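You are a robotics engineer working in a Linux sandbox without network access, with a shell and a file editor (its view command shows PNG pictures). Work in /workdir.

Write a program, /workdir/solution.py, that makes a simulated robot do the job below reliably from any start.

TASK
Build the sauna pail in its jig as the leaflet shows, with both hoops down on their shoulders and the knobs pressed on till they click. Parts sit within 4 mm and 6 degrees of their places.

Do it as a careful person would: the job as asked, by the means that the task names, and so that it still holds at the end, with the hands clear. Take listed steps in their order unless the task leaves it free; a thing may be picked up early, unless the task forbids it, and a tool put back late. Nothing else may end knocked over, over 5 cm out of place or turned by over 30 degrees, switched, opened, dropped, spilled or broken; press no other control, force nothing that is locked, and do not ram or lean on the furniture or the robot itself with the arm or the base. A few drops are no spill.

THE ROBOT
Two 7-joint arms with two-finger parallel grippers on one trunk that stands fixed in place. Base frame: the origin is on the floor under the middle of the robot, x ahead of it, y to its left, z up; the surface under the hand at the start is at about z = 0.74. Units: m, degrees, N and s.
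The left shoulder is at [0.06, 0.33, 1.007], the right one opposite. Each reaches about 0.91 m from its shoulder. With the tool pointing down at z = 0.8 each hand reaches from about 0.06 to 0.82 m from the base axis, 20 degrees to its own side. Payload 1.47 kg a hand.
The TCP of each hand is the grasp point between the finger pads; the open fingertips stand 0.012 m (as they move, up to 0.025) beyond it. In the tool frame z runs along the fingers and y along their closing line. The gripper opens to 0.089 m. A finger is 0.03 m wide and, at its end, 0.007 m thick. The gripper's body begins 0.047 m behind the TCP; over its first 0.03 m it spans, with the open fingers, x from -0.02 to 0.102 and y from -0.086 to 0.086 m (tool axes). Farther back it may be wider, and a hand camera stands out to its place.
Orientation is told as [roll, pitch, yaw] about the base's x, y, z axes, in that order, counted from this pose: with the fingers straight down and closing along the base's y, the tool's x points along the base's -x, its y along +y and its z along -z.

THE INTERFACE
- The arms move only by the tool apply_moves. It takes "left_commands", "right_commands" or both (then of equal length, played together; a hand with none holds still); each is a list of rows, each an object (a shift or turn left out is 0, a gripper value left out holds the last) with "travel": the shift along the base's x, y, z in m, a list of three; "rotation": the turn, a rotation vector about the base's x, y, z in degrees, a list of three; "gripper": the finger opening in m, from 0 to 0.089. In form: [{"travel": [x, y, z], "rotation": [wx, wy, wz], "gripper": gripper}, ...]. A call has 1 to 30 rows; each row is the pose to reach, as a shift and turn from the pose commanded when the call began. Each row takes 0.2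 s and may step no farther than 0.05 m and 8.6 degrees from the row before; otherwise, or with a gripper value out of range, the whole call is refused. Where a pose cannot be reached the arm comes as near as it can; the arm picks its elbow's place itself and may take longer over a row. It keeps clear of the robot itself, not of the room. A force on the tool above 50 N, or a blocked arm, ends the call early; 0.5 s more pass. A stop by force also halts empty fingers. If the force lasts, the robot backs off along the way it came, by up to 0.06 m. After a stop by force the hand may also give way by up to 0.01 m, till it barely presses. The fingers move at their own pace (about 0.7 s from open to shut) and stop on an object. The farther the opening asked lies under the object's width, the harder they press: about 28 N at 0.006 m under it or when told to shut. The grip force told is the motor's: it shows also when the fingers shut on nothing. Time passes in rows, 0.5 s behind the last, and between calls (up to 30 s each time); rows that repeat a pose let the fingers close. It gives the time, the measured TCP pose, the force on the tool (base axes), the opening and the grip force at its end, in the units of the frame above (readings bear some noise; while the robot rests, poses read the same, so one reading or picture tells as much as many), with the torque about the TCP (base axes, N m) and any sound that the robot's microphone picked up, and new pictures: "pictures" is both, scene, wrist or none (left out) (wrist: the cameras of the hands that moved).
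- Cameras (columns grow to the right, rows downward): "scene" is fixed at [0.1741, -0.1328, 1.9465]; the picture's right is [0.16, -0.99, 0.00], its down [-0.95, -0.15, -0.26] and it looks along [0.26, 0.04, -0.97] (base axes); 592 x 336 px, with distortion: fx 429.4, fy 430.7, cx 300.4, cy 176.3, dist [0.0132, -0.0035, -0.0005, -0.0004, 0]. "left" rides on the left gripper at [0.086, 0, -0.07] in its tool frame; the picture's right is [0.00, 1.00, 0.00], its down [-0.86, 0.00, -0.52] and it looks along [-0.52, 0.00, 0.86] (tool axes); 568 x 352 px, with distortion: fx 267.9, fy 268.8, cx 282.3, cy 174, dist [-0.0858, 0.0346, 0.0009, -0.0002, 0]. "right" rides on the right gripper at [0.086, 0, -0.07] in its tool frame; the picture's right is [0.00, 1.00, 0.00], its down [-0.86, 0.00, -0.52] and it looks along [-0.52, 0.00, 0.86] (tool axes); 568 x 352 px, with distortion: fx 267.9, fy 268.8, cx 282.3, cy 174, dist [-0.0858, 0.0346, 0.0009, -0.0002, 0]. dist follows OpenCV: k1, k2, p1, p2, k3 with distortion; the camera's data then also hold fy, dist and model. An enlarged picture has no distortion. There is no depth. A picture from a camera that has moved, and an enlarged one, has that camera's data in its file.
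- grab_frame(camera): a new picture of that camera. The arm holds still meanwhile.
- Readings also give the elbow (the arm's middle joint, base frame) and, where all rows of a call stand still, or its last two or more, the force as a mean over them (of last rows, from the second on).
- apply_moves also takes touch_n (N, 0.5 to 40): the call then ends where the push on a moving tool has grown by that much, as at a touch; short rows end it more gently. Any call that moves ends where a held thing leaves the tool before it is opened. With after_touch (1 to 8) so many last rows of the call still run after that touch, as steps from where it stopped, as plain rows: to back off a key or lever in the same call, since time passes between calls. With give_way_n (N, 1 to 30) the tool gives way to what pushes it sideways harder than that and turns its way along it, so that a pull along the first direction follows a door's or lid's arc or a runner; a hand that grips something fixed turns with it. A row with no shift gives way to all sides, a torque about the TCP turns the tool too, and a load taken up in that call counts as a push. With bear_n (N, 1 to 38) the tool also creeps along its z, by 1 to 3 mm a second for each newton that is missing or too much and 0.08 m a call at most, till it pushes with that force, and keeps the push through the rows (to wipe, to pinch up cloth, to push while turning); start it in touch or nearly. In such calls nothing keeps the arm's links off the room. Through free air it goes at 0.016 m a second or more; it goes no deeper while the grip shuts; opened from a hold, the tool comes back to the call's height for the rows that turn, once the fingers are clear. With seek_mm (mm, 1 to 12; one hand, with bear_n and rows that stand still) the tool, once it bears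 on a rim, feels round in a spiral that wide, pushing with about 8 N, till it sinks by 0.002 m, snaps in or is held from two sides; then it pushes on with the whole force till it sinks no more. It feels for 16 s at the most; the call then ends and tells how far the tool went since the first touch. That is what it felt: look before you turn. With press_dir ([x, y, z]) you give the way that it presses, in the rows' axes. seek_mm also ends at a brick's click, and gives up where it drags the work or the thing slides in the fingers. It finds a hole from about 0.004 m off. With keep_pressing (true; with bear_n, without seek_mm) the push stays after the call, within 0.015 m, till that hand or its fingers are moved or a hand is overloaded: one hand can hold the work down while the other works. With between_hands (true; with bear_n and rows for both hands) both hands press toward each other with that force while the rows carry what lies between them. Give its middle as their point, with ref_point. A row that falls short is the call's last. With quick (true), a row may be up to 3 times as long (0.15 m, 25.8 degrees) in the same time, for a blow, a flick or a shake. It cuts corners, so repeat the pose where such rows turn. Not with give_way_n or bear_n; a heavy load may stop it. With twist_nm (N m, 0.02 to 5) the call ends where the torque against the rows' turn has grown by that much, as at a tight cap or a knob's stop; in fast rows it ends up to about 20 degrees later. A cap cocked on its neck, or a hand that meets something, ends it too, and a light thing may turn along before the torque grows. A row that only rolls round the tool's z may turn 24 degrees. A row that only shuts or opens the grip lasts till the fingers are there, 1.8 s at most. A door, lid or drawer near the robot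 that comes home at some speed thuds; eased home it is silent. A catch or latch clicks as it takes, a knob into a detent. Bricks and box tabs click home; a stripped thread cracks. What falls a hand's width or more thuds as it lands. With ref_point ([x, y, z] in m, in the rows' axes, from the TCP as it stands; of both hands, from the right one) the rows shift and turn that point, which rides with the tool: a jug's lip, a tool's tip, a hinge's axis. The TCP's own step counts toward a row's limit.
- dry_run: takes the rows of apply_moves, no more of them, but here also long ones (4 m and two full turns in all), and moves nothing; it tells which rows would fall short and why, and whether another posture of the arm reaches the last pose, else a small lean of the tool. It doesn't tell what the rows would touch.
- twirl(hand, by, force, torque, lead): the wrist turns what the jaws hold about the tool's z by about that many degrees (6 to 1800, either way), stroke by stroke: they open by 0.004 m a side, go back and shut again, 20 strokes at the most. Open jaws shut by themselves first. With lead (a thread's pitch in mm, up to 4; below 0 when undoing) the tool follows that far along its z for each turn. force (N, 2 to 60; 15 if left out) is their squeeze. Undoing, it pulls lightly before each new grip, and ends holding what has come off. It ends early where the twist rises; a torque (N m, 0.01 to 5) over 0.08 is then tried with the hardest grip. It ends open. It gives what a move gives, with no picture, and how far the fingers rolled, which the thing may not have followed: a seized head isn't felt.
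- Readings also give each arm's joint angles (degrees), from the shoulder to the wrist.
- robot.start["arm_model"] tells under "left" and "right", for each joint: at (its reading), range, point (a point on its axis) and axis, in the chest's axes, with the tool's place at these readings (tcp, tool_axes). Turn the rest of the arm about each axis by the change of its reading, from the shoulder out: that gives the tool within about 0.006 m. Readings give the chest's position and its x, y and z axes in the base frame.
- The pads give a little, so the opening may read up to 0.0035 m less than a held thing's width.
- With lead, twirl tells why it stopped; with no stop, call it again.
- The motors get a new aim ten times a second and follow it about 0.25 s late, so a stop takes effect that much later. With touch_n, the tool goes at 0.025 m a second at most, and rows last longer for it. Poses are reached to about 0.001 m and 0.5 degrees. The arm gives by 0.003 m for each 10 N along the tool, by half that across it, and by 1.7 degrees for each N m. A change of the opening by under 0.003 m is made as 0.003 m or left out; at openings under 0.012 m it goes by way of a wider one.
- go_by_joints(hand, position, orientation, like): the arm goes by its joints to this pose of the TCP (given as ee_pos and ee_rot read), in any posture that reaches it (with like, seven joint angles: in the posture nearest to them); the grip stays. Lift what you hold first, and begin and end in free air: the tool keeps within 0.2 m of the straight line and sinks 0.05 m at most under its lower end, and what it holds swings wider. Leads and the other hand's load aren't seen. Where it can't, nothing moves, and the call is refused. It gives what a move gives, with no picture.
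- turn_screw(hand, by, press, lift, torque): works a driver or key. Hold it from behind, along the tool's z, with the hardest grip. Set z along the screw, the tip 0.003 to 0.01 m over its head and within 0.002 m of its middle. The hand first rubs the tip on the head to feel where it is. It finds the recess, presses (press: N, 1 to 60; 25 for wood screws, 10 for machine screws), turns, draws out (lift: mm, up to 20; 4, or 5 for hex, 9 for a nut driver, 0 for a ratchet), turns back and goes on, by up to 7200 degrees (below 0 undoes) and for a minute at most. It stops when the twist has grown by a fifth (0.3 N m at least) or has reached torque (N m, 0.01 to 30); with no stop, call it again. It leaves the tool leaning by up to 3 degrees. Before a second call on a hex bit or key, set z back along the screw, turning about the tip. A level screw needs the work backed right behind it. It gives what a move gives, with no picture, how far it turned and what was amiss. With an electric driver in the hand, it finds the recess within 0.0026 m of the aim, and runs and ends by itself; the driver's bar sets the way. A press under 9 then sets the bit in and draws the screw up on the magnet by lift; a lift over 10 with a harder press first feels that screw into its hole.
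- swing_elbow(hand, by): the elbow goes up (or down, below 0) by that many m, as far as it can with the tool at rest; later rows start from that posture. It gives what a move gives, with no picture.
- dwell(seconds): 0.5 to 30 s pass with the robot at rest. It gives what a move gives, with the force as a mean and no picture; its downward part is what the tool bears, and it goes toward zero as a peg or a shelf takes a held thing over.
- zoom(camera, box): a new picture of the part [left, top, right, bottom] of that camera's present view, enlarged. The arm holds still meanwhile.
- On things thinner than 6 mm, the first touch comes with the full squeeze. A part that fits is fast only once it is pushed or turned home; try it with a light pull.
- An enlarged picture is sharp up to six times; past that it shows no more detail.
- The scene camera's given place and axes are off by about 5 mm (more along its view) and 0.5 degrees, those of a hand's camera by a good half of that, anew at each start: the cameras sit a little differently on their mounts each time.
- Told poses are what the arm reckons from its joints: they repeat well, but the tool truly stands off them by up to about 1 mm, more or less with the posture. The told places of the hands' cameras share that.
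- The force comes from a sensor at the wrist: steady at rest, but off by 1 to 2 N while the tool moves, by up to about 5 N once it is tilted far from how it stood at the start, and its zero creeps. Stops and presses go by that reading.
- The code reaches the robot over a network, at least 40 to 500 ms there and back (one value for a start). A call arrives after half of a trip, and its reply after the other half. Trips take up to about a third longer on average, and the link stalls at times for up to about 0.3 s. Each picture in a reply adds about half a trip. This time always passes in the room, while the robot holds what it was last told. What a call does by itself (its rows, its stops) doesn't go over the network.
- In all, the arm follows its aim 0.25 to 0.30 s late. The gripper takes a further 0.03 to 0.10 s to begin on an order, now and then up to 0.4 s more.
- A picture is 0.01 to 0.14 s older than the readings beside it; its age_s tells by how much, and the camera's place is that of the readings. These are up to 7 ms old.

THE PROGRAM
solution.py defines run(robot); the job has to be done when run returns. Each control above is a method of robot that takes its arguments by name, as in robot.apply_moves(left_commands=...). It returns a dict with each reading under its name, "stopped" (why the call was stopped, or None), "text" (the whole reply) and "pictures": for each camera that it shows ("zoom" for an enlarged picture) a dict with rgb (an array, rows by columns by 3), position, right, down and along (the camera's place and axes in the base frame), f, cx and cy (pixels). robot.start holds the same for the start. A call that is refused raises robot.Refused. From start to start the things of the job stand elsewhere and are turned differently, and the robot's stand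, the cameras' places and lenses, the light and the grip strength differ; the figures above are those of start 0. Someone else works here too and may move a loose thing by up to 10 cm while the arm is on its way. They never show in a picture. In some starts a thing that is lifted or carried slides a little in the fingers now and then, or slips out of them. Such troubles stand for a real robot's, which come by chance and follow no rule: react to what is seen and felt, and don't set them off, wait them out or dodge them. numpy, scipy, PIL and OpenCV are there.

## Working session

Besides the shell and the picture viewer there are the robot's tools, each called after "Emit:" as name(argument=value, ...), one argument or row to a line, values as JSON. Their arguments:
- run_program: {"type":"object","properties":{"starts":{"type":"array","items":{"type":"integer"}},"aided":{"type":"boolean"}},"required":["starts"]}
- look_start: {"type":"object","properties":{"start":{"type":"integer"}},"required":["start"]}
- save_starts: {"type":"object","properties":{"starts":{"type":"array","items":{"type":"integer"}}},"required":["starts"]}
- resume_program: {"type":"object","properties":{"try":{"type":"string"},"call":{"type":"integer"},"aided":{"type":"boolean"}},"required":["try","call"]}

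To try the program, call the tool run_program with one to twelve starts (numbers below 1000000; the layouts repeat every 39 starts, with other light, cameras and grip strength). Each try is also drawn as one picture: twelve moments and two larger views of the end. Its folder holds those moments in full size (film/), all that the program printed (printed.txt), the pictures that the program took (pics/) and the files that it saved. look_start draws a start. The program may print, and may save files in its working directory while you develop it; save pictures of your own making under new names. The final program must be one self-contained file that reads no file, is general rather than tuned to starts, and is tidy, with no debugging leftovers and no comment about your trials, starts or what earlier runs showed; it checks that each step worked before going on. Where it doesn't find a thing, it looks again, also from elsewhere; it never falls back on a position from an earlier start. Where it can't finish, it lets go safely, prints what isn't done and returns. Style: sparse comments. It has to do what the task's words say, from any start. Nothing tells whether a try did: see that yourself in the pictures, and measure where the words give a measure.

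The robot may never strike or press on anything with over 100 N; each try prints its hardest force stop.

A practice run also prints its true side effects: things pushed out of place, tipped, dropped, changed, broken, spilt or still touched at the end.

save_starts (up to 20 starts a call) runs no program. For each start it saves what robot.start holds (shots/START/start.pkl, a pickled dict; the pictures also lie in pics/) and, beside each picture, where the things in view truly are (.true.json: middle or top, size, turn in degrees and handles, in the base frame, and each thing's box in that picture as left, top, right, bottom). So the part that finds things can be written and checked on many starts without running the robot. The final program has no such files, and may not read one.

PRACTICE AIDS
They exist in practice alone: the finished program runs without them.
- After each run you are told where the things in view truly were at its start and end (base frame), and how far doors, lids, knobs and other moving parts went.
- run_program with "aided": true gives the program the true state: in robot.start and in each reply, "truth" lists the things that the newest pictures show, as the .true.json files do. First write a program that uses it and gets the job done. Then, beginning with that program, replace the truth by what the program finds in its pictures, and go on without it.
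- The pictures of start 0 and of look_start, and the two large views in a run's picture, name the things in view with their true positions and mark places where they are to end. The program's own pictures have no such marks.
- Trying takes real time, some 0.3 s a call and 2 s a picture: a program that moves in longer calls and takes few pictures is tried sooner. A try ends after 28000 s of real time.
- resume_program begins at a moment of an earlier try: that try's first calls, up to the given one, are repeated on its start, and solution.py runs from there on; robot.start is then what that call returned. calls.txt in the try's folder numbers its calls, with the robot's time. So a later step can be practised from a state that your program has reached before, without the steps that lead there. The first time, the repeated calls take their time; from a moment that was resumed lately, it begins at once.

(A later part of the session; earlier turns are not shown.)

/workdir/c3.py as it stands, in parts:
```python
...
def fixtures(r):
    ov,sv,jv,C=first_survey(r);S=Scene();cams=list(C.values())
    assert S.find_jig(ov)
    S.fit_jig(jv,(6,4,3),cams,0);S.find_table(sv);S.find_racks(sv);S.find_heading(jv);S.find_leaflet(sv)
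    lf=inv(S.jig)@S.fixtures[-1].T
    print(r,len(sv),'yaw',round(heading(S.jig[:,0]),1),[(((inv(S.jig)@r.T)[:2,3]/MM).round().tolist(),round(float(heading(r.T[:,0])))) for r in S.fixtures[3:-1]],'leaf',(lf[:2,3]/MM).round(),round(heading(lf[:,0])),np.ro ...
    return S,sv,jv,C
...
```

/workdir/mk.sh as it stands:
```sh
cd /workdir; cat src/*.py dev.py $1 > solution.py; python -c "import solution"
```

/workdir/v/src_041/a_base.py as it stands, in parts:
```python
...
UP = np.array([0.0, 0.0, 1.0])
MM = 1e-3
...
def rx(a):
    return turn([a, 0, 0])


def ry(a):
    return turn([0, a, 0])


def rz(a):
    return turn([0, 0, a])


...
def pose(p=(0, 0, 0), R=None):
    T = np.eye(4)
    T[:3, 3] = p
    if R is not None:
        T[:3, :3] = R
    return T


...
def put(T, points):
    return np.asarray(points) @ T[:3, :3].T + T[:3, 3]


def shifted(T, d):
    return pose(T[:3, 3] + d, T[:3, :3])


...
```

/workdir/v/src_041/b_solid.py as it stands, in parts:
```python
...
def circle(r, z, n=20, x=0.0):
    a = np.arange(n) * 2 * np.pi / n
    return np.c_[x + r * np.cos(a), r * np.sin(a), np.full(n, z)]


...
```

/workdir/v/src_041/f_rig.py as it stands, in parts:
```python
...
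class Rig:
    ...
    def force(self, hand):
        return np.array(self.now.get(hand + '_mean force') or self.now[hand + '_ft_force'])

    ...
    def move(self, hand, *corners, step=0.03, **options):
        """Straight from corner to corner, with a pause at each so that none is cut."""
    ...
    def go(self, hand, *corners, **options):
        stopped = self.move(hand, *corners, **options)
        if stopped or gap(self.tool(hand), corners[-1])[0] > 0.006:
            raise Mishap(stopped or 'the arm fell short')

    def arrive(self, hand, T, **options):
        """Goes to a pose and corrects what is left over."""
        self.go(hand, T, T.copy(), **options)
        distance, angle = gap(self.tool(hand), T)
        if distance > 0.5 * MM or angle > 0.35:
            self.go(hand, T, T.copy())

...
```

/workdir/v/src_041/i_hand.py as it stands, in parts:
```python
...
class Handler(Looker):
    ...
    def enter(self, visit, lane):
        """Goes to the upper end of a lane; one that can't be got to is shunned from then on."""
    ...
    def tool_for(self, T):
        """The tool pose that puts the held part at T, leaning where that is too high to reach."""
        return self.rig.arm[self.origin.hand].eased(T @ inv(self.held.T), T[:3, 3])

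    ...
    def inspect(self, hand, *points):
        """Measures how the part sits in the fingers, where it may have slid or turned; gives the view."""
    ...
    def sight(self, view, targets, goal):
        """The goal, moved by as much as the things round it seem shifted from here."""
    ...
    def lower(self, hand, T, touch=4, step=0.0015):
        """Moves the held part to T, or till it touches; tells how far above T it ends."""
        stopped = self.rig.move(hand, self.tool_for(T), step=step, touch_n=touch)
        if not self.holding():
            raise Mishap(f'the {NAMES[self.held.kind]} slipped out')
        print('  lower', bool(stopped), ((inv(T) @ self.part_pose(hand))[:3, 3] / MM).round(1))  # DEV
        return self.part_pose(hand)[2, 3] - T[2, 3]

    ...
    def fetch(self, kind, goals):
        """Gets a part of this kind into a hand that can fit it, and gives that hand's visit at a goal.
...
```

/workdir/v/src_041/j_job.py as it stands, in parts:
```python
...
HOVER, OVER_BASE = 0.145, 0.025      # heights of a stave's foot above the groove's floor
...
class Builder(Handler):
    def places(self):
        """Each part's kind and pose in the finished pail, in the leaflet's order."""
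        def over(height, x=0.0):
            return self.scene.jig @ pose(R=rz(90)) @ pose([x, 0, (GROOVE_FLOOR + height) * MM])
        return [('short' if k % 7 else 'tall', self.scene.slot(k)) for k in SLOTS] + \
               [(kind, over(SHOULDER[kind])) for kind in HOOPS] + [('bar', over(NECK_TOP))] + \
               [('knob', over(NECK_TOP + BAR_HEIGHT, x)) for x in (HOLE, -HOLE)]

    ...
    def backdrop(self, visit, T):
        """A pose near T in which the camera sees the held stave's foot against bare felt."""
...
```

```bash
cd /workdir && cat src/a_base.py src/b_solid.py src/c_parts.py src/f_rig.py
```

```text
"""Builds the stave pail in its jig: staves, two hoops, handle bar and knobs, in the leaflet's order."""
import contextlib
import copy
import functools
import itertools

import cv2
import numpy as np
from scipy import ndimage
from scipy.spatial import ConvexHull, cKDTree
from scipy.spatial.transform import Rotation

HANDS = ('left', 'right')
UP = np.array([0.0, 0.0, 1.0])
MM = 1e-3
TABLE = 0.74


class Mishap(Exception):
    """A step went wrong; the table needs a new look."""


# ---------------------------------------------------------------- poses

def unit(v):
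    v = np.asarray(v, float)
    return v / np.maximum(np.linalg.norm(v, axis=-1, keepdims=True), 1e-12)


def turn(vector):
    """Rotation matrix of a rotation vector in degrees."""
    return cv2.Rodrigues(np.radians(np.asarray(vector, float)))[0]


def rx(a):
    return turn([a, 0, 0])


def ry(a):
    return turn([0, a, 0])


def rz(a):
    return turn([0, 0, a])


def rotvec(R):
    return Rotation.from_matrix(R).as_rotvec(degrees=True)


def pose(p=(0, 0, 0), R=None):
    T = np.eye(4)
    T[:3, 3] = p
    if R is not None:
        T[:3, :3] = R
    return T


def inv(T):
    return pose(-T[:3, :3].T @ T[:3, 3], T[:3, :3].T)


def put(T, points):
    return np.asarray(points) @ T[:3, :3].T + T[:3, 3]


def shifted(T, d):
    return pose(T[:3, 3] + d, T[:3, :3])


def gap(A, B):
    """Distance and angle between two poses."""
    return np.linalg.norm(A[:3, 3] - B[:3, 3]), np.linalg.norm(rotvec(A[:3, :3] @ B[:3, :3].T))


def blend(A, B, s):
    w = rotvec(B[:3, :3] @ A[:3, :3].T)
    return pose(A[:3, 3] + s * (B[:3, 3] - A[:3, 3]), turn(s * w) @ A[:3, :3])


def heading(v):
    return np.degrees(np.arctan2(v[1], v[0]))


def wrap(a, period=360.0):
    return (a + period / 2) % period - period / 2


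DOWN = np.diag([-1.0, 1.0, -1.0])
MOUNT = pose([0.086, 0, -0.07], ry(-31.2) @ rz(90))
REACH = 0.638       # shoulder to wrist


# ---------------------------------------------------------------- arm model

class Arm:
    """Forward and inverse kinematics, for many postures at once."""

    def __init__(self, start, hand):
        m = start['arm_model'][hand]
        chest = pose(start['chest position'], np.array(start['chest axes']).T)
        self.at = np.array(m['at'])
        self.range = np.array(m['range'])
        self.point = put(chest, m['point'])
        self.axis = unit(np.array(m['axis']) @ chest[:3, :3].T)
        self.tool = chest @ pose(m['tcp'], Rotation.from_matrix(np.array(m['tool_axes']).T).as_matrix())
        self.cross = np.array([np.cross(np.eye(3), a) for a in self.axis])
        self.sign = np.sign(self.axis[0, 2])

    def forward(self, q):
        q = np.radians(np.atleast_2d(q) - self.at)
        n = len(q)
        R, t = np.tile(np.eye(3), (n, 1, 1)), np.zeros((n, 3))
        points, axes = np.empty((n, 7, 3)), np.empty((n, 7, 3))
        for j, K in enumerate(self.cross):
            points[:, j], axes[:, j] = R @ self.point[j] + t, R @ self.axis[j]
            R = R @ (np.eye(3) + np.sin(q[:, j, None, None]) * K + (1 - np.cos(q[:, j, None, None])) * (K @ K))
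            t = points[:, j] - R @ self.point[j]
        T = np.tile(np.eye(4), (n, 1, 1))
        T[:, :3, :3], T[:, :3, 3] = R @ self.tool[:3, :3], R @ self.tool[:3, 3] + t
        return T, points, axes

    def inverse(self, goals, q):
        """Postures near q for these tool poses, and which were reached. The third joint stays."""
        goals = np.reshape(goals, (-1, 4, 4))
        q = np.array(np.broadcast_to(q, (len(goals), 7)), float)
        weight = np.array([1, 1, 0, 1, 1, 1, 1.0])
        for _ in range(25):
            T, points, axes = self.forward(q)
            w = Rotation.from_matrix(goals[:, :3, :3] @ T[:, :3, :3].transpose(0, 2, 1)).as_rotvec()
            error = np.c_[goals[:, :3, 3] - T[:, :3, 3], 0.3 * w]
            miss = np.linalg.norm(error, axis=1)
            if miss.max() < 1e-4:
                break
            J = np.concatenate([np.cross(axes, T[:, None, :3, 3] - points), 0.3 * axes], 2) * weight[:, None]
            dq = (J @ np.linalg.solve(J.transpose(0, 2, 1) @ J + 1e-4 * np.eye(6), error[..., None]))[..., 0] * weight
            q += np.degrees(dq * np.minimum(1, 0.5 / (np.abs(dq).max(1, keepdims=True) + 1e-9)))
            q[:, [1, 3]] = np.clip(q[:, [1, 3]], self.range[[1, 3], 0], self.range[[1, 3], 1])
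        return q, miss < 1e-3

    def slack(self, q):
        return np.minimum(q - self.range[:, 0], self.range[:, 1] - q).min(-1)

    def stretch(self, T):
        """How far the wrist is from the shoulder in this tool pose."""
        x, y, z = (T[:3, 3] - self.point[0]) @ T[:3, :3]
        return np.hypot(z - 0.247, np.hypot(x, y) - 0.076)

    def eased(self, T, pivot=None):
        """The tool pose, leaning toward the shoulder about a pivot as far as the reach demands."""
        pivot = T[:3, 3] if pivot is None else pivot
        axis = unit(np.cross(UP, self.point[0] - pivot))
        leans = (pose(pivot, turn(lean * axis)) @ shifted(T, -pivot) for lean in np.arange(0, 45, 0.5))
        return next((lean for lean in leans if self.stretch(lean) < REACH), T)

    def postures(self, goals):
        """Elbow-up postures for these tool poses, and which of them are possible."""
        goals = np.reshape(goals, (-1, 4, 4))
        wrist = goals[:, :3, 3] - 0.25 * goals[:, :3, 2] - self.point[0]
        q = np.tile([0, 0, 0, 100, 0, 80, 0.0], (len(goals), 1))
        q[:, 0] = self.sign * np.degrees(np.arctan2(wrist[:, 1], wrist[:, 0]))
        T, _, axes = self.forward(q)
        w = Rotation.from_matrix(goals[:, :3, :3] @ T[:, :3, :3].transpose(0, 2, 1)).as_rotvec(degrees=True)
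        q[:, 6] = (w * axes[:, 6]).sum(1)
        q, ok = self.inverse(goals, q)
        q[:, [0, 4, 6]] = wrap(q[:, [0, 4, 6]])
        return q, ok & (self.slack(q) > 4)


# ---------------------------------------------------------------- solids

FELT, PALE, BROWN, RED, DARK, PAPER, COPPER, PINE = range(8)


class Solid:
    """Convex pieces, each spanned by a lower and an upper ring of corners (mm, counter-clockwise)."""

    def __init__(self, pieces, colour, spacing=4.0, sheen=None):
        self.colour, self.sheen = colour, sheen or colour
        self.pieces = [np.array(p, float) * MM for p in pieces]
        self.corners = np.concatenate([p.reshape(-1, 3) for p in self.pieces])
        self.middle = (self.corners.min(0) + self.corners.max(0)) / 2
        self.radius = np.linalg.norm(self.corners - self.middle, axis=1).max()
        self.planes = np.tile([0, 0, 0, -1.0], (len(pieces), max(p.shape[1] for p in self.pieces) + 2, 1))
        edges, skin = [], []
        for planes, (low, high) in zip(self.planes, self.pieces):
            low2, high2 = np.roll(low, -1, 0), np.roll(high, -1, 0)
            side = unit(np.cross(high2 - low, high - low2))
            cap = unit(np.cross(low - low.mean(0), low2 - low.mean(0)).sum(0))
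            normals = np.r_[side, [cap, -cap]]
            planes[:len(normals)] = np.c_[normals, -(np.r_[low, high] @ normals.T).max(0)]
            for i in range(len(low)):
                edges += [(low[i], high[i], side[i], side[i - 1]), (low[i], low2[i], side[i], -cap),
                          (high[i], high2[i], side[i], cap)]
            layers = int(np.linalg.norm(high - low, axis=1).max() / (spacing * MM)) + 2
            for s in np.linspace(0, 1, layers):
                ring = low + s * (high - low)
                skin += [spread(a, b, spacing * MM) for a, b in zip(ring, np.roll(ring, -1, 0))]
                if s in (0, 1):
                    skin += [spread(a, ring.mean(0), spacing * MM) for a in np.concatenate(skin[-len(ring):])]
        skin = np.concatenate(skin)
        self.skin = skin[np.unique(np.round(skin / (0.7 * spacing * MM)), axis=0, return_index=True)[1]]
        self.skin = np.r_[self.corners, self.skin]
        rows = []
        for a, b, n1, n2 in edges:
            rows += [(p, unit(b - a), n1, n2) for p in spread(a, b, 0.6 * spacing * MM)]
        p, t, n1, n2 = np.array(rows).transpose(1, 0, 2)
        free = (self.distance(p + 0.3 * MM * (n1 - n2)) > 0) & (self.distance(p + 0.3 * MM * (n2 - n1)) > 0)
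        self.edge, self.tangent, self.n1, self.n2 = p[free], t[free], n1[free], n2[free]
        self.sharp = (self.n1 * self.n2).sum(1) < 0.7

    def core(self):
        """Points spread through the inside."""
        points = np.random.default_rng(0).uniform(self.corners.min(0), self.corners.max(0), (8000, 3))
        return points[self.distance(points) < -0.6 * MM][:180]

    def distance(self, points):
        """Signed distance, somewhat short near corners."""
        return (self.planes[..., :3] @ points.T + self.planes[..., 3:]).max(1).min(0)

    def hides(self, eye, points):
        """Which points lie behind this solid, as seen from the eye."""
        normals = self.planes[..., :3].transpose(1, 0, 2)
        rate = normals @ (points - eye).T + 1e-15
        cut = -(normals @ eye + self.planes[..., 3].T)[..., None] / rate
        enter, leave = np.where(rate < 0, cut, 0).max(0), np.where(rate > 0, cut, 1).min(0)
        return (enter < np.minimum(leave, 1)).any(0)


def spread(a, b, step):
    n = max(1, int(round(np.linalg.norm(b - a) / step)))
    return a + (np.arange(n)[:, None] + 0.5) / n * (b - a)


def oblong(x0, x1, y0, y1, z):
    return [(x0, y0, z), (x1, y0, z), (x1, y1, z), (x0, y1, z)]


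def box(x0, x1, y0, y1, z0, z1):
    return [oblong(x0, x1, y0, y1, z0), oblong(x0, x1, y0, y1, z1)]


def circle(r, z, n=20, x=0.0):
    a = np.arange(n) * 2 * np.pi / n
    return np.c_[x + r * np.cos(a), r * np.sin(a), np.full(n, z)]


def tube(inner, outer, z0, z1, n):
    rings = [(circle(inner, z, n), circle(outer, z, n)) for z in (z0, z1)]
    return [[[a[i - 1], b[i - 1], b[i], a[i]] for a, b in rings] for i in range(n)]


class Thing:
    def __init__(self, kind, T, solid=None):
        self.kind, self.T, self.solid = kind, T, solid or SOLIDS[kind]
        self.quality = self.cover = 0.0
        self.later_cost = None
        self.seated = kind not in ('wide', 'narrow', 'knob')

    @property
    def middle(self):
        return put(self.T, self.solid.middle)

    def skin(self):
        return put(self.T, self.solid.skin)


# ---------------------------------------------------------------- the kit, in mm

APOTHEM = 68.7      # pail's axis to a stave's inner face, at its foot
PITCH = 360 / 14
LEAN = 1.6          # degrees by which the inner face leans inward
GROOVE_FLOOR = 10.0
RIM_RADIUS = 100.8
RACK_FLOOR, RACK_SIDE = 10.0, 28.0
SHORT_HEIGHT, NECK_TOP, TALL_HEIGHT = 125.0, 175.0, 199.0
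PEG_X = 0.7
SHOULDER = {'wide': 31.3, 'narrow': 95.2}
HOOP_RADIUS = {'wide': 84.85, 'narrow': 79.35}
HOOP_HEIGHT, BAR_HEIGHT, KNOB_HEIGHT = 17.0, 14.0, 18.0
RACK_SLOTS = 46.33 * np.arange(-3, 4)
LYING = ry(-88.4), ry(93.5), ry(90) @ rz(102.9), ry(90) @ rz(-102.9)       # a stave on its face, back or edges


def stave_pieces():
    """The origin is the middle of the inner face's lower edge; x points out of the pail."""
    def ring(z, thickness, chamfer=0.0):
        inner = APOTHEM - z * np.tan(np.radians(LEAN)) + chamfer
        outer, half = APOTHEM + thickness - chamfer, np.pi / 14
        y = inner * np.tan(half) - 0.2 - chamfer
        arc = np.linspace(-1, 1, 5) * (half - (0.2 + chamfer) / outer)
        return [(inner - APOTHEM, y, z), (inner - APOTHEM, -y, z)] + \
               [(outer * np.cos(a) - APOTHEM, outer * np.sin(a), z) for a in arc]
    return [[ring(0.4, 17.1), ring(30, 16.2)], [ring(30, 13.65), ring(48.5, 13.65)],
            [ring(48.5, 13.65), ring(95, 10.95)], [ring(95, 8.45), ring(113.5, 8.45)],
            [ring(113.5, 8.45), ring(124.6, 6.8, 0.2)]]


def rack_pieces():
    x = np.r_[RACK_SLOTS[0] - 19.8, np.c_[RACK_SLOTS - 9.6, RACK_SLOTS + 9.6].ravel(), RACK_SLOTS[-1] + 19.8]
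    blocks = [box(a, b, -RACK_SIDE, RACK_SIDE, RACK_FLOOR, 26.6) for a, b in x.reshape(-1, 2)]
    return [box(x[0], x[-1], -RACK_SIDE, RACK_SIDE, 0, RACK_FLOOR)] + blocks


SOLIDS = {
    'short': Solid(stave_pieces(), PALE, sheen=PINE),
    'tall': Solid(stave_pieces() + [[oblong(-2.4, 4.8, -13.6, 13.6, 124.6), oblong(-4.2, 5.6, -11, 11, NECK_TOP)],
                                    [circle(4, NECK_TOP, 12, PEG_X), circle(3.9, TALL_HEIGHT - 0.4, 12, PEG_X)]], RED),
    'wide': Solid(tube(83.75, 86.0, 0, HOOP_HEIGHT, 40), RED, 5, COPPER),
    'narrow': Solid(tube(78.25, 80.5, 0, HOOP_HEIGHT, 40), RED, 5, COPPER),
    'bar': Solid([box(-83, 83, -11, 11, 0, BAR_HEIGHT)], RED),
    'knob': Solid([[circle(11, 0), circle(11, 15)], [circle(11, 15), circle(5, KNOB_HEIGHT)]], DARK, 2.5),
    'base': Solid([[circle(70, 20, 14), circle(70, 31.6, 14)]], PALE),
    'rim': Solid(tube(86.6, RIM_RADIUS, 0, 27.7, 28), BROWN, 5),
    'floor': Solid([[circle(87, 0, 28), circle(87, GROOVE_FLOOR, 28)], box(-120, 120, -11, 11, 0, 5)], BROWN, 8),
    'rack': Solid(rack_pieces(), BROWN, 5),
    'leaflet': Solid([[oblong(0, 4, -214, 214, 0), oblong(150, 154, -214, 214, 265)]], PAPER, 9),
}
SOLIDS['neck'] = Solid([piece / MM for piece in SOLIDS['tall'].pieces[5:]], RED, 2)
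JIG = ('base', 'rim', 'floor')
NAMES = {'short': 'short stave', 'tall': 'tall stave', 'wide': 'wide hoop', 'narrow': 'narrow hoop',
         'bar': 'handle bar', 'knob': 'knob'}


def fingertip(opening):
    """How far the fingertips stand beyond the TCP; they swing on links of 55 mm."""
    return np.sqrt(0.055 ** 2 - (opening / 2 - 0.009) ** 2) - 0.030


@functools.cache
def gripper_solid(width):
    half, tip = width / 2, fingertip(width * MM) / MM
    swing = np.arcsin((half - 9) / 55) + np.radians(30)
    y, z = 35 + 59 * np.sin(swing), -100 + 59 * np.cos(swing)
    knuckle = [(half, tip - 48), (10, -100), (45, -100), (y + 3, z - 3), (y, z + 3), (half + 18, tip - 46)]
    finger = [box(-15.5, 15.5, half, half + 7, tip - 48, tip), box(-10, 10, half, half + 13, tip - 50, tip - 10),
              [[(x, y, z) for y, z in knuckle] for x in (-17, 17)]]
    body = [[oblong(-38, 38, -50, 50, -150), oblong(-23, 26, -53, 53, -46)], box(-58, -30, -15, 15, -122, -85),
            box(68, 110, -14, 14, -104, -66), [oblong(25, 45, -6, 6, -135), oblong(75, 95, -6, 6, -90)],
            [circle(48, -290, 8), circle(48, -150, 8)]]
    return Solid(finger + [np.array(piece) * [-1, -1, 1] for piece in finger] + body, DARK, 25)


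def gripper(opening):
    return gripper_solid(2 * round(opening / (2 * MM)))


# ---------------------------------------------------------------- robot

class Rig:
    """The robot's controls, in terms of 4x4 tool poses."""

    def __init__(self, robot):
        self.robot, self.now, self.clicks = robot, robot.start, 0
        self.arm = {hand: Arm(robot.start, hand) for hand in HANDS}
        self.cameras = {name: Camera(name) for name in HANDS}

    def tool(self, hand):
        R = Rotation.from_euler('xyz', self.now[hand + '_ee_rot'], degrees=True).as_matrix()
        return pose(self.now[hand + '_ee_pos'], R @ DOWN)

    def joints(self, hand):
        return np.array(self.now[hand + '_joint angles'])

    def opening(self, hand):
        return self.now[hand + '_grip_width']

    def force(self, hand):
        return np.array(self.now.get(hand + '_mean force') or self.now[hand + '_ft_force'])

    def call(self, control, **arguments):
        reply = control(**arguments)
        self.clicks += any(sound in str(reply.get('heard')) for sound in ('snap', 'click'))
        return reply

    def act(self, control, **arguments):
        """Tells why the call was stopped or refused, if it was."""
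        try:
            self.now = self.call(control, **arguments)
        except self.robot.Refused as refusal:
            return str(refusal)
        return self.now['stopped']

    def rest(self):
        self.act(self.robot.dwell, seconds=0.5)

    def play(self, hand, poses, grip=None, **options):
        """One call of rows through these poses; tells why it stopped early, if it did."""
        start = self.tool(hand)
        rows = [{'travel': (T[:3, 3] - start[:3, 3]).tolist(), 'rotation': rotvec(T[:3, :3] @ start[:3, :3].T).tolist()}
                for T in poses]
        if grip is not None:
            rows[0]['gripper'] = float(np.clip(grip, 0, 0.089))
        return self.act(self.robot.apply_moves, **{hand + '_commands': rows}, **options)

    def move(self, hand, *corners, step=0.03, **options):
        """Straight from corner to corner, with a pause at each so that none is cut."""
        poses, last = [], self.tool(hand)
        for T in corners:
            if gap(last, T)[0] > 0.002 or T is corners[-1]:
                poses += polyline([last, T], step, 7.0)[1:] + [T] * (T is not corners[-1] and step > 0.01)
                last = T
        for first in range(0, len(poses), 30):
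            stopped = self.play(hand, poses[first:first + 30], **options)
            if stopped:
                return stopped

    def go(self, hand, *corners, **options):
        stopped = self.move(hand, *corners, **options)
        if stopped or gap(self.tool(hand), corners[-1])[0] > 0.006:
            raise Mishap(stopped or 'the arm fell short')

    def arrive(self, hand, T, **options):
        """Goes to a pose and corrects what is left over."""
        self.go(hand, T, T.copy(), **options)
        distance, angle = gap(self.tool(hand), T)
        if distance > 0.5 * MM or angle > 0.35:
            self.go(hand, T, T.copy())

    def press(self, hand, T, force):
        """Pushes down toward T till it clicks or bears this force, and eases off. Tells whether it clicked.

        The arm gives sideways under load, so each small step also steers back to the plumb line.
        """
        clicks, idle = self.clicks, self.force(hand)[2]

        def step(rise):
            return self.play(hand, [pose([*T[:2, 3], self.tool(hand)[2, 3] + rise], T[:3, :3])] * 2)

        self.move(hand, T, step=0.001, touch_n=4)
        for _ in range(30):
            print('   ', ((self.tool(hand) - T)[:3, 3] / MM).round(1), self.force(hand), self.opening(hand), self.now.get('heard'))  # DEV
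            if self.clicks > clicks or self.force(hand)[2] - idle > force or self.tool(hand)[2, 3] < T[2, 3] or step(-0.0025):
                break
        for _ in range(15):
            if self.force(hand)[2] - idle > 2.5:
                step(0.006)
        return self.clicks > clicks

    def grip(self, hand, opening):
        self.play(hand, [self.tool(hand)], grip=opening)

    def swing(self, hand, T, q):
        angles = Rotation.from_matrix(T[:3, :3] @ DOWN).as_euler('xyz', degrees=True)
        return self.act(self.robot.go_by_joints, hand=hand, position=T[:3, 3].tolist(), orientation=angles.tolist(),
                        like=np.asarray(q).tolist())

    def view(self, name, picture):
        return View(picture, self.cameras[name], self.tool(name), self.opening(name))

    def picture(self, name, points=None, most=6.0):
        """A new view; with points, enlarged to what they span."""
        camera = self.cameras[name]
        if points is not None:
            uv = camera.raw_pixels(self.tool(name), points)
            low, high = np.maximum(uv.min(0) - 8, 0), np.minimum(uv.max(0) + 8, camera.size)
            half = camera.size / 2 * max(((high - low) / camera.size).max(), 1 / most)
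            if half[0] < 0.42 * camera.size[0]:
                middle = np.clip((low + high) / 2, half, camera.size - half)
                box = np.r_[middle - half, middle + half].round().astype(int).tolist()
                return self.view(name, self.call(self.robot.zoom, camera=name, box=box)['pictures']['zoom'])
        return self.view(name, self.call(self.robot.grab_frame, camera=name)['pictures'][name])


def polyline(corners, step, degrees):
    poses = [corners[0]]
    for A, B in zip(corners, corners[1:]):
        distance, angle = gap(A, B)
        n = int(np.ceil(max(distance / step, angle / degrees, 1e-6)))
        poses += [blend(A, B, (i + 1) / n) for i in range(n)]
    return poses


def aimed(eye, target, roll):
    """The tool pose that puts its camera at the eye, looking at the target."""
    along = unit(np.asarray(target) - eye)
    right = unit(np.cross(UP, along + [1e-4, 0, 0]))
    right = unit(right - along * (right @ along))
    return pose(eye, np.array([right, np.cross(along, right), along]).T @ rz(roll)) @ inv(MOUNT)
```

```bash
cd /workdir && cat src/h_look.py dev.py; cat x7.py; cat tx.py; cat ed.py
```

```text
# ---------------------------------------------------------------- getting about and looking round

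# Eye and target of the left camera, from the jig; the right one takes their mirror images.
SURVEY = (((-0.30, 0.10, 0.38), (-0.05, 0.12)), ((-0.26, 0.45, 0.38), (-0.03, 0.38)), ((-0.08, 0.66, 0.38), (0, 0.36)),
          ((0.18, 0.48, 0.40), (0, 0.33)), ((-0.03, 0.30, 0.44), (0, 0.30)), ((0.19, 0.14, 0.40), (0, 0.14)),
          ((0.02, 0.00, 0.40), (0.12, 0.15)), ((-0.14, -0.06, 0.38), (-0.06, 0.20)))
SIDE = {'left': 1, 'right': -1}


class Looker:
    """Moves the arms through the free air above the table and keeps the scene up to date."""

    def __init__(self, robot):
        self.rig, self.scene = Rig(robot), Scene()
        self.parked, self.views = set(), []
        self.held = self.origin = None

    def rise(self, hand):
        """Takes the hand from wherever it is up to the free air."""
        rig = self.rig
        tool = rig.tool(hand)
        drop = tool[2, 3] - put(tool, self.outline(hand))[:, 2].min()
        if tool[2, 3] - drop < CEILING - 0.01:
            lane = Planner(rig.arm, self.scene).lane(hand, [tool], rig.joints(hand), self.outline(hand))
            rig.move(hand, *(lane[0][1:] if lane else [pose([*tool[:2, 3], CEILING + drop], tool[:3, :3])]))

    def outline(self, hand):
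        """The corners of the gripper and of what it holds, in the tool's frame."""
        corners = gripper(self.rig.opening(hand)).corners
        return np.r_[corners, put(self.held.T, self.held.solid.corners)] if self.held else corners

    def travel(self, hand, T, q, detours=3):
        for other in HANDS:
            if other != hand and other not in self.parked:
                self.park(other)
        self.rise(hand)
        self.swing(hand, T, q, detours)

    def swing(self, hand, T, q, detours=3):
        """By the joints to a pose in the free air, by way of higher ones where the hand would dip."""
        rig, arm = self.rig, self.rig.arm[hand]
        self.parked.discard(hand)
        postures = np.linspace(rig.joints(hand), q, 21)
        path = arm.forward(postures)[0]
        dips = CEILING - (path[:, 2, :3] @ self.outline(hand).T).min(1) - path[:, 2, 3]
        i = 3 + dips[3:-3].argmax()
        if dips[i] <= 0.035 or not detours:
            clock, stopped, i = rig.now['clock'], rig.swing(hand, T, q), 10
            if not stopped:
                return
            if rig.now['clock'] > clock or not detours:
                raise Mishap(stopped)
        lane = Planner(rig.arm, self.scene).lane(hand, [path[i]], postures[i], self.outline(hand))
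        if lane:
            self.swing(hand, lane[0][-1], lane[1], detours - 1)
        self.swing(hand, T, q, detours - 1 if lane else 0)

    def park(self, hand):
        T = pose([0.25, 0.6 * SIDE[hand], 1.15], rz(-40 * SIDE[hand]) @ DOWN)
        self.rise(hand)
        self.swing(hand, T, self.rig.arm[hand].postures(T)[0][0])
        self.parked.add(hand)

    def look(self, hand, eye, target):
        """Brings the hand's camera near the eye point, aimed at the target; tells whether it got there."""
        arm = self.rig.arm[hand]
        inward = unit((arm.point[0] - eye) * [1, 1, 0])
        ways = itertools.product((0, 0.04, 0.08, 0.12, 0.16, -0.04, -0.08, -0.12), (0, 20, -20, 45, -45, 80, -80, 120, -120, 180))
        tools = np.array([aimed(eye + pull * inward, target, roll)
                          for pull, roll in sorted(ways, key=lambda way: 1500 * abs(way[0]) + abs(way[1]))])
        for T, q, ok in zip(tools, *arm.postures(tools)):
            corners = put(T, gripper(0.089).corners)
            apart = np.linalg.norm((corners - arm.point[0])[:, :2], axis=1).min()
            if ok and arm.slack(q) > 10 and corners[:, 2].min() > CEILING - 0.009 and apart > 0.14:
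                try:
                    self.travel(hand, T, q)
                except Mishap:
                    continue
                self.rig.rest()
                return True
        return False

    def find_jig(self):
        views = []
        for hand, eye, target in (('left', (0.33, 0, 1.25), (0.5, -0.07)), ('left', (0.5, 0.12, 1.22), (0.5, -0.07)),
                                  ('left', (0.4, 0.3, 1.25), (0.5, 0.25)), ('right', (0.4, -0.3, 1.25), (0.5, -0.3)),
                                  ('right', (0.55, -0.1, 1.2), (0.65, 0))):
            if self.look(hand, np.array(eye), (*target, TABLE)):
                views.append(self.rig.picture(hand))
            if len(views) > 1 and self.scene.find_jig(views):
                return
        raise Mishap('the jig was not found')

    def survey(self, turned, more=False):
        """Pictures from all round, afresh or in addition to the last ones. The first also set the cameras right."""
        rig, scene = self.rig, self.scene
        first, centre = scene.outline is None, scene.jig[:3, 3]
        ring = centre + np.r_[circle(105, 0), circle(105, 32)] * MM
        self.views, close = self.views if more else [], []
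        for hand in sorted(HANDS, key=lambda hand: hand in self.parked):
            mirror = np.array([1, SIDE[hand], 1])
            if rig.opening(hand) < 0.08:
                self.rise(hand)
                rig.grip(hand, 0.089)
            for k, (eye, target) in enumerate(SURVEY):
                target = np.array([*target, 0])
                if self.look(hand, centre + mirror * (target + rz(turned) @ (eye - target)), centre + mirror * target):
                    self.views.append(rig.picture(hand))
                    if first and k in (0, 5):
                        close.append(rig.picture(hand, ring))
            for angle in (-130, -40, 50, 140) if first else ():
                if self.look(hand, centre + mirror * (rz(angle) @ [0.13, 0, 0.365]), centre + 0.03 * UP):
                    close.append(rig.picture(hand, ring))
        scene.loose, cameras = [], list(rig.cameras.values())
        del scene.fixtures[3:]
        if first:
            scene.fit_jig(close, (6, 4, 3), cameras, 0)
            scene.find_table(self.views)
        scene.find_racks(self.views)
        if first:
            scene.find_heading(close)
            scene.fit_jig(close + self.views, (3, 2, 1.5), cameras)
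            for rack in scene.fixtures[3:]:
                refine([rack], scene.stage(self.views), (3, 3, 0, 0, 0, 2), (2, 1.5))
            scene.fit_jig(close + self.views, (1.5, 1), cameras)
        scene.find_leaflet(self.views)
        scene.measure_built(self.views, close=False)
        scene.find_parts(self.views)

    def glance(self, hand):
        """A wide picture; a mishap if it shows that things have moved."""
        self.rig.rest()
        view = self.rig.picture(hand)
        change = self.scene.changed(view)
        if change:
            raise Mishap(change)
        return view


import pickle,traceback,time
np.set_printoptions(suppress=True,legacy='1.25')
def _draw(view,k=1.5):
    im=cv2.resize(view.rgb,None,fx=k,fy=k,interpolation=cv2.INTER_CUBIC)
    for t in view.staged:
        i,o=visible_edges(t,view,500)
        if len(i)==0: continue
        uv=(view.project(put(t.T,t.solid.edge[i]))+0.5)*k-0.5
        for p,q in zip(uv,o): cv2.circle(im,(int(p[0]*16),int(p[1]*16)),13,(0,255,0) if q else (0,120,255),-1,cv2.LINE_AA,4)
    return im
_N=[0];_LOG=[];_CALLS=[0]
def _note(self,tag,view):
    _N[0]+=1;cv2.imwrite(f'n{_N[0]:03d}_{tag}.jpg',_draw(view)[...,::-1])
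Looker.note=_note
def _state(b):
    S=b.scene;f=lambda ts:[(t.kind,t.T,t.quality,t.cover) for t in ts]
    return dict(fixtures=f(S.fixtures),built=f(S.built),loose=f(S.loose),outline=S.outline,seated=[t.seated for t in S.built],parked=set(b.parked),held=b.held and f([b.held]),
                cams={h:dict(c.__dict__,mounts=list(c.mounts[:40]),swatches=list(c.swatches)) for h,c in b.rig.cameras.items()})
class _Spy:
    def __init__(s,r): s.r=r;s.start=r.start;s.Refused=r.Refused;s.n=0;s.texts=[];s.truth=None
    def __getattr__(s,k):
        def f(**a):
            s.n+=1;o=getattr(s.r,k)(**a);s.texts.append((s.n,k,{x:y for x,y in a.items()},o['text']));s.truth=o.get('truth') or s.truth;return o
        return f
RESUME=None;FAULT={}
def _fault(self,hand):
    k=self.held.kind;v=FAULT.get(k)
    if v and v.pop(0):
        self.rig.grip(hand,self.rig.opening(hand)+0.012);raise Mishap('injected drop of '+k)
Looker.fault=_fault
_KIND={'short pale stave':'short','tall brown stave':'tall','wide copper hoop':'wide','narrow copper hoop':'narrow','pail handle bar':'bar','handle knob':'knob'}
def _restore(b,st):
    def f(ts):
        out=[]
        for k,T,q,c in ts: t=Thing(k,T);t.quality,t.cover=q,c;out.append(t)
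        return out
    S=b.scene;S.fixtures,S.built,S.loose,S.outline=f(st['fixtures']),f(st['built']),f(st['loose']),st['outline']
    for t,x in zip(S.built,st.get('seated',[True]*19)): t.seated=x
    b.parked=set(st['parked']);b.held=f(st['held'])[0] if st['held'] else None
    for h,c in b.rig.cameras.items(): c.__dict__.update(st['cams'][h])
    b.__dict__.update(st.get('extra',{}))
def run(robot):
    spy=_Spy(robot)
    if RESUME:
        D=pickle.load(open(f'/workdir/runs/{RESUME[0]}/marks.pkl','rb'));spy.start={**D['start'],**robot.start};spy.n=RESUME[1]
    b=Builder(spy);rig=b.rig;ov=rig.view;marks={}
    if RESUME: _restore(b,D['marks'][RESUME[1]])
    def view(name,picture):
        _LOG.append(dict(cam=name,truth=spy.truth,pic={**picture,'rgb':cv2.imencode('.jpg',picture['rgb'],[cv2.IMWRITE_JPEG_QUALITY,95,cv2.IMWRITE_JPEG_SAMPLING_FACTOR,cv2.IMWRITE_JPEG_SAMPLING_FACTOR_444])[1]},n=spy.n,st={k:v for k,v in rig.now.items() if k not in('pictures','truth','text')},tag='',state=_state(b) if b.scene.outline is not None else None))
        return ov(name,picture)
    def mark(what=''):
        marks[spy.n]=_state(b);print(f'@{spy.n}',what,end=' ')
    rig.view=view;b.mark=mark
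    import io,sys
    out=io.StringIO()
    try:
        with contextlib.redirect_stdout(out): MAIN(b)
    except Exception:
        print(traceback.format_exc()[-500:]);print(spy.texts[-1][3][:500])
    if spy.truth: spy.grab_frame(camera='scene');_LOG.append(dict(cam='scene',truth=spy.truth))
    open('dev.txt','w').write(out.getvalue())
    import re
    ls=[re.sub(r'^.*?Looking again: ','',l)[:45] for l in out.getvalue().splitlines() if 'Looking again' in l]
    print([(l,len(list(g))) for l,g in itertools.groupby(ls)][:8]);print(out.getvalue().splitlines()[-1][-150:])
    import resource;print('clock',rig.now['clock'],'cpu',round(time.process_time()),'MB',resource.getrusage(0).ru_maxrss//1024)
    [pickle.dump(_LOG[i:i+250],open(f'log{i//250}.pkl','wb')) for i in range(0,len(_LOG),250)];pickle.dump(dict(start={k:v for k,v in spy.start.items() if k!='pictures'},marks=marks,texts=spy.texts),open('marks.pkl','wb'))
def MAIN(b):
    try: b.build()
    finally: b.finish()

RESUME=('043_start342',147)
def MAIN(b):
    S,rig=b.scene,b.rig
    kind,place=b.places()[1]
    visit=b.fetch(kind,[place]);hand=visit.hand
    b.enter(visit,visit.loaded)
    outside=b.backdrop(visit,place@pose(HOVER*UP));rig.go(hand,b.tool_for(shifted(outside,0.09*UP)))
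    def tr():
        r=rig.robot.grab_frame(camera=hand);return [(t['centre'],t['tilt'],t['yaw']) for t in r['truth'] if 'tall' in t['name'] and t['centre'][1]<0]
    for x,y,yaw,lean in ((0,0,0,0),(1,2,0,0),(1,-2,0,0),(1,4,0,0),(1,-4,0,0),(1,0,1.5,0),(1,0,-1.5,0),(1,0,3,0),(1,0,-3,0),(1,0,0,1.5),(1,0,0,-1.5),(0,0,0,0)):
        rig.go(hand,b.tool_for(outside),step=0.015)
        goal=b.sight(b.inspect(hand,put(place,circle(45,20)*MM)),S.fixtures[:2],place)
        g=goal@pose([x*MM,y*MM,0],rz(yaw)@ry(lean))
        rig.arrive(hand,b.tool_for(shifted(g,HOVER*UP)),step=0.015)
        rig.arrive(hand,b.tool_for(shifted(g,0.027*UP)),step=0.01)
        a=b.lower(hand,shifted(g,-0.004*UP))-0.004
        print('TRY',x,y,yaw,lean,'above',round(a/MM,1),rig.force(hand),rig.now[hand+'_wrist_torque'],put(b.part_pose(hand),b.held.solid.middle).round(4),tr())
        rig.go(hand,b.tool_for(shifted(g,0.03*UP)),step=0.004);rig.go(hand,b.tool_for(shifted(g,HOVER*UP)),step=0.015)
import pickle,sys,glob,re
D=pickle.load(open(glob.glob(f'/workdir/runs/{sys.argv[1]}/marks.pkl')[0],'rb'))
for n,k,a,t in D['texts']:
    if int(sys.argv[2])<=n<=int(sys.argv[3]):
        h='left' if 'left_commands' in a or a.get('hand')=='left' else 'right' if 'right_commands' in a or a.get('hand')=='right' else (sys.argv[4] if len(sys.argv)>4 else 'left')
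        rows=a.get(h+'_commands',[])
        s=' | '.join(l.replace(h+'_','') for l in t.splitlines() if (l.startswith(h) and 'joint' not in l and 'elbow' not in l) or not l.startswith(('left','right','chest','clock')))
        print(n,k,h,len(rows),[round(x*1000,1) for x in rows[-1]['travel']] if rows else '',{x:y for x,y in a.items() if 'comm' not in x and x not in('like','hand','position','orientation')},s[:int(sys.argv[5]) if len(sys.argv)>5 else 330])
def sub(f,a,b,n=1):
    f='/workdir/src/'+f if not f.startswith('/') else f
    s=open(f).read();assert s.count(a)>=1,(f,a);open(f,'w').write(s.replace(a,b) if n==0 else s.replace(a,b,n))

def between(f,a,b,new):
    p='/workdir/src/'+f if not f.startswith('/') else f
    s=open(p).read();i=s.index(a);j=s.index(b,i) if b else len(s);open(p,'w').write(s[:i]+new+s[j:])
```

```bash
cd /workdir && cat > x8.py <<'EOF'

RESUME=('043_start342',147)
def MAIN(b):
    S,rig=b.scene,b.rig
    kind,place=b.places()[1]
    visit=b.fetch(kind,[place]);hand=visit.hand
    b.enter(visit,visit.loaded)
    outside=b.backdrop(visit,place@pose(HOVER*UP));rig.go(hand,b.tool_for(shifted(outside,0.09*UP)))
    for lift,R,name in ((0,rz(2),'rz2'),(0.003,rz(2),'rz2'),(0.003,rz(-2),'rz-2'),(0.003,ry(1.5),'ry1.5'),(0.003,ry(-1.5),'ry-1.5'),(0.003,rx(1.5),'rx1.5'),(0.003,rz(1),'rz1'),(0.003,rz(0),'none')):
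        rig.go(hand,b.tool_for(outside),step=0.015)
        goal=b.sight(b.inspect(hand,put(place,circle(45,20)*MM)),S.fixtures[:2],place)
        g=goal
        rig.arrive(hand,b.tool_for(shifted(g,HOVER*UP)),step=0.015)
        rig.arrive(hand,b.tool_for(shifted(g,0.027*UP)),step=0.01)
        a=b.lower(hand,shifted(g,-0.004*UP))-0.004
        print('FIRST above',round(a/MM,1),rig.force(hand))
        if a>0.002:
            g=goal@pose(R=R)
            if lift: rig.arrive(hand,b.tool_for(shifted(g,(a+lift)*UP)),step=0.002)
            a=b.lower(hand,shifted(g,-0.004*UP),touch=6)-0.004
            print('TRY',lift,name,'above',round(a/MM,1),rig.force(hand),rig.now[hand+'_wrist_torque'])
            if a<0.002:
                rig.move(hand,b.tool_for(shifted(goal,0.001*UP)),step=0.001,touch_n=6)
                a=b.lower(hand,shifted(goal,-0.004*UP))-0.004
                print('SQUARED above',round(a/MM,1),rig.force(hand),rig.now[hand+'_wrist_torque'])
        rig.go(hand,b.tool_for(shifted(goal,0.03*UP)),step=0.004);rig.go(hand,b.tool_for(shifted(goal,HOVER*UP)),step=0.015)
EOF
sh mk.sh x8.py; grep -n "@" runs/043_start349/dev.txt | cut -c1-200 | sed -n 15,80p
```

```text
106:@484  short stops 0 right [ 0.501 -0.054  0.802] tilt 0 tool 2 2 w 12 0.0 0.0 0.0 to [ 0.362 -0.195  0.75 ]
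114:@514 examine examined [('t', 0.51, 2.92, [0.8, -1.5, 0.2]), ('t', 0.49, 2.97, [-0.6, 1.7, 0.3]), ('s', 0.4, 2.58, [0.9, -0.7, -0.6]), ('s', 0.46, 2.54, [-0.1, 0.7, -0.9]), ('s', 0.27, 2.41, [0.7, 
115:@524  wide stops 0 left [0.524 0.136 0.748] tilt 0 tool 0 0 w 4 0.0 0.0 0.0 to [ 0.43  -0.18   0.871]
119:@543 stock stock 14 built; missing [] [('wide', [0.485, -0.065, 0.782], 5, 0.34, 2.86)]
120:@593 examine examined [('t', 0.21, 2.43, [46.4, -5.0, -6.8]), ('t', 0.52, 2.95, [0.6, 0.3, 0.2]), ('s', 0.4, 1.96, [-0.3, 0.6, -0.7]), ('s', 0.4, 2.6, [1.1, -0.9, -1.0]), ('s', 0.54, 2.48, [29.1, 
130:@659 stock stock 14 built; missing [] [('wide', [0.485, -0.065, 0.782], 5, 0.31, 2.61)]
131:@709 examine examined [('t', 0.49, 2.85, [49.8, -2.4, -6.2]), ('t', 0.52, 2.93, [0.6, 0.3, 0.1]), ('s', 0.42, 2.48, [0.8, 3.0, -0.6]), ('s', 0.4, 2.61, [1.2, -1.0, -1.0]), ('s', 0.53, 2.31, [2.4, 
136:@747 examine examined [('t', 0.46, 2.84, [1.1, -3.0, 0.2]), ('t', 0.52, 2.95, [0.6, 0.1, 0.4]), ('s', 0.45, 2.64, [4.1, -0.6, -0.3]), ('s', 0.4, 2.63, [1.2, -1.0, -0.9]), ('s', 0.49, 2.36, [6.9, 2
143:@801 examine examined [('t', 0.29, 2.54, [10.3, -1.3, -0.8]), ('t', 0.51, 2.91, [1.7, -0.4, -0.6]), ('s', 0.31, 2.51, [0.8, 2.1, -0.8]), ('s', 0.3, 2.46, [1.4, -1.3, -1.0]), ('s', 0.34, 2.17, [1.0
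162:@944 examine examined [('t', 0.41, 2.84, [0.4, -1.6, -0.7]), ('t', 0.46, 2.83, [1.5, -0.2, -0.7]), ('s', 0.37, 2.52, [1.2, -0.5, -1.0]), ('s', 0.3, 2.51, [0.9, -1.3, -0.9]), ('s', 0.45, 2.42, [10.
169:@997 examine examined [('t', 0.36, 2.53, [9.7, -0.9, -0.9]), ('t', 0.51, 2.91, [1.5, -0.4, -0.9]), ('s', 0.37, 2.48, [0.8, 1.5, -1.0]), ('s', 0.31, 2.46, [1.2, -1.5, -1.0]), ('s', 0.39, 2.27, [2.3
180:@1078 examine examined [('t', 0.4, 2.84, [0.7, -1.1, -0.8]), ('t', 0.48, 2.84, [1.3, -0.4, -0.6]), ('s', 0.35, 2.55, [1.1, 0.2, -0.8]), ('s', 0.3, 2.47, [1.0, -1.3, -0.7]), ('s', 0.43, 2.44, [6.6,
185:@1106 stock stock 14 built; missing [] [('wide', [0.487, -0.065, 0.781], 5, 0.31, 2.79)]
186:@1156 examine examined [('t', 0.49, 2.79, [27.0, -2.5, -0.8]), ('t', 0.52, 2.94, [0.6, 0.1, 0.3]), ('s', 0.41, 2.15, [1.0, -0.3, -0.6]), ('s', 0.39, 2.6, [1.3, -1.2, -0.9]), ('s', 0.57, 2.39, [8.2
191:@1195 examine examined [('t', 0.47, 2.84, [1.7, -1.4, 0.2]), ('t', 0.52, 2.94, [0.6, 0.0, 0.2]), ('s', 0.42, 2.62, [1.0, -0.2, -0.4]), ('s', 0.4, 2.62, [1.2, -1.1, -1.0]), ('s', 0.56, 2.34, [6.5, 
196:@1234 examine examined [('t', 0.46, 2.67, [8.8, -0.3, 0.0]), ('t', 0.52, 2.95, [0.7, 0.1, 0.3]), ('s', 0.41, 2.45, [-0.1, 1.4, -0.8]), ('s', 0.39, 2.62, [1.4, -1.2, -0.9]), ('s', 0.52, 2.25, [2.1,
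201:@1273 examine examined [('t', 0.48, 2.87, [1.4, -1.6, 0.2]), ('t', 0.51, 2.95, [0.7, -0.0, 0.4]), ('s', 0.42, 2.63, [1.4, -0.2, -0.4]), ('s', 0.4, 2.61, [1.4, -1.3, -0.9]), ('s', 0.51, 2.28, [5.3,
208:@1316 stock stock 14 built; missing [] [('wide', [0.486, -0.066, 0.782], 5, 0.33, 2.9)]
209:@1366 examine examined [('t', 0.49, 2.77, [22.6, -2.8, -0.6]), ('t', 0.52, 2.95, [0.5, -0.0, 0.3]), ('s', 0.4, 2.21, [1.0, -0.1, -0.7]), ('s', 0.41, 2.61, [1.2, -1.2, -0.9]), ('s', 0.53, 2.29, [6.
214:@1405 examine examined [('t', 0.49, 2.83, [1.4, -1.7, 0.2]), ('t', 0.53, 2.94, [0.6, -0.1, 0.2]), ('s', 0.42, 2.62, [1.8, -0.4, -0.5]), ('s', 0.4, 2.59, [1.3, -1.4, -1.0]), ('s', 0.52, 2.28, [6.1,
219:@1436 stock stock 14 built; missing [] [('wide', [0.487, -0.065, 0.781], 5, 0.29, 2.68)]
220:@1486 examine examined [('t', 0.41, 2.71, [18.2, -2.7, -1.0]), ('t', 0.49, 2.79, [1.2, -0.6, -0.8]), ('s', 0.37, 2.32, [0.8, -0.4, -0.8]), ('s', 0.31, 2.45, [0.9, -1.5, -0.9]), ('s', 0.38, 2.38, [
227:@1540 examine examined [('t', 0.4, 2.81, [0.4, -2.0, -0.7]), ('t', 0.49, 2.88, [1.4, -1.0, -0.7]), ('s', 0.39, 2.52, [1.3, -0.8, -0.9]), ('s', 0.3, 2.49, [0.9, -1.9, -0.8]), ('s', 0.34, 2.43, [6.7
238:@1622 examine examined [('t', 0.26, 2.52, [10.2, -0.8, -0.7]), ('t', 0.49, 2.88, [1.6, -1.4, -0.7]), ('s', 0.35, 2.45, [1.0, 0.7, -0.9]), ('s', 0.3, 2.48, [1.2, -2.4, -0.7]), ('s', 0.39, 2.2, [2.4
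249:@1703 examine examined [('t', 0.36, 2.8, [1.5, -2.1, -0.8]), ('t', 0.46, 2.81, [1.3, -1.4, -0.7]), ('s', 0.38, 2.5, [-0.0, -1.0, -0.9]), ('s', 0.3, 2.51, [1.1, -2.4, -0.8]), ('s', 0.44, 2.32, [6.4
262:@1801 examine examined [('t', 0.37, 2.65, [9.5, -2.8, -0.8]), ('t', 0.47, 2.84, [1.3, -1.3, -0.6]), ('s', 0.36, 2.43, [1.0, 0.1, -0.9]), ('s', 0.31, 2.51, [1.2, -2.5, -0.7]), ('s', 0.41, 2.23, [3.
269:@1856 examine examined [('t', 0.39, 2.82, [0.5, -2.6, -0.8]), ('t', 0.5, 2.88, [1.3, -1.6, -0.7]), ('s', 0.39, 2.51, [1.6, -1.3, -1.0]), ('s', 0.31, 2.5, [1.1, -2.7, -0.9]), ('s', 0.43, 2.42, [6.5
284:@1968  wide stops 0 left [ 0.487 -0.065  0.781] tilt 5 tool 5 0 w 4 0.0 0.0 0.1 to [ 0.43  -0.18   0.871]
291:@1992 drop @1995 examine examined [('t', 0.37, 2.85, [-0.1, -1.3, -0.9]), ('t', 0.48, 2.84, [0.2, -0.7, -0.7]), ('s', 0.4, 2.37, [0.4, -1.7, -0.8]), ('s', 0.32, 2.22, [-0.1, -0.9, -0.8]), ('s', 0.
292:@2005 examine examined [('t', 0.38, 2.82, [-0.2, -1.2, -0.9]), ('t', 0.48, 2.83, [0.1, -0.6, -0.7]), ('s', 0.39, 2.39, [0.3, -1.6, -1.0]), ('s', 0.31, 2.19, [-0.2, -0.8, -0.7]), ('s', 0.24, 2.15, 
293:@2015  narrow stops 0 right [ 0.574 -0.543  0.748] tilt 0 tool 0 0 w 4 0.0 0.0 0.0 to [ 0.43  -0.18   0.871]
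295:@2023 stock stock 15 built; missing [] []
296:@2073 examine examined [('t', 0.37, 2.84, [-0.1, -1.3, -0.6]), ('t', 0.48, 2.85, [0.1, -0.7, -0.7]), ('s', 0.39, 2.4, [0.4, -1.6, -0.9]), ('s', 0.32, 2.19, [-0.2, -0.7, -0.7]), ('s', 0.24, 2.19, [
297:@2083  narrow stops 0 right [ 0.545 -0.603  0.748] tilt 0 tool 0 0 w 4 0.0 0.0 0.0 to [ 0.43  -0.18   0.871]
304:@2107 drop @2110 examine examined [('t', 0.42, 2.74, [-0.0, -1.5, 0.2]), ('t', 0.51, 2.75, [-0.6, -0.1, 0.3]), ('s', 0.46, 2.42, [0.4, -2.0, -0.9]), ('s', 0.39, 2.33, [0.2, -0.7, -0.9]), ('s', 0.3
305:@2120  bar stops 0 right [0.324 0.218 0.747] tilt 0 tool 0 0 w 22 0.2 0.0 0.0 to [ 0.43  -0.18   0.925]
309:@2135 stock surplus tall [0.044 0.4   0.848] 90 0.215987082325347 0.49900838227389965
311:@2185  bar stops 0 left [0.416 0.095 0.747] tilt 0 tool 0 0 w 22 0.0 0.0 0.0 to [ 0.43  -0.18   0.925]
323:@2222  knob stops 0 right [ 0.303 -0.475  0.749] tilt 0 tool 0 0 w 22 0.6 0.0 0.2 to [ 0.43  -0.111  0.939]
331:@2250 press   target 0.44 [ 0.7 -0.1  0. ]
339:@2269  knob stops 0 left [ 0.292 -0.224  0.749] tilt 0 tool 0 0 w 22 0.9 1.4 1.6 to [ 0.429 -0.25   0.939]
347:@2296 press   target 0.33 [0.9 1.  0. ]
352:@2312 examine examined [('t', 0.41, 2.66, [0.1, -1.3, 0.6]), ('t', 0.49, 2.65, [-0.9, -0.3, 0.4]), ('s', 0.46, 2.24, [0.7, -2.0, -0.3]), ('s', 0.36, 2.33, [0.4, -0.8, -0.7]), ('s', 0.26, 1.93, [-0
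```

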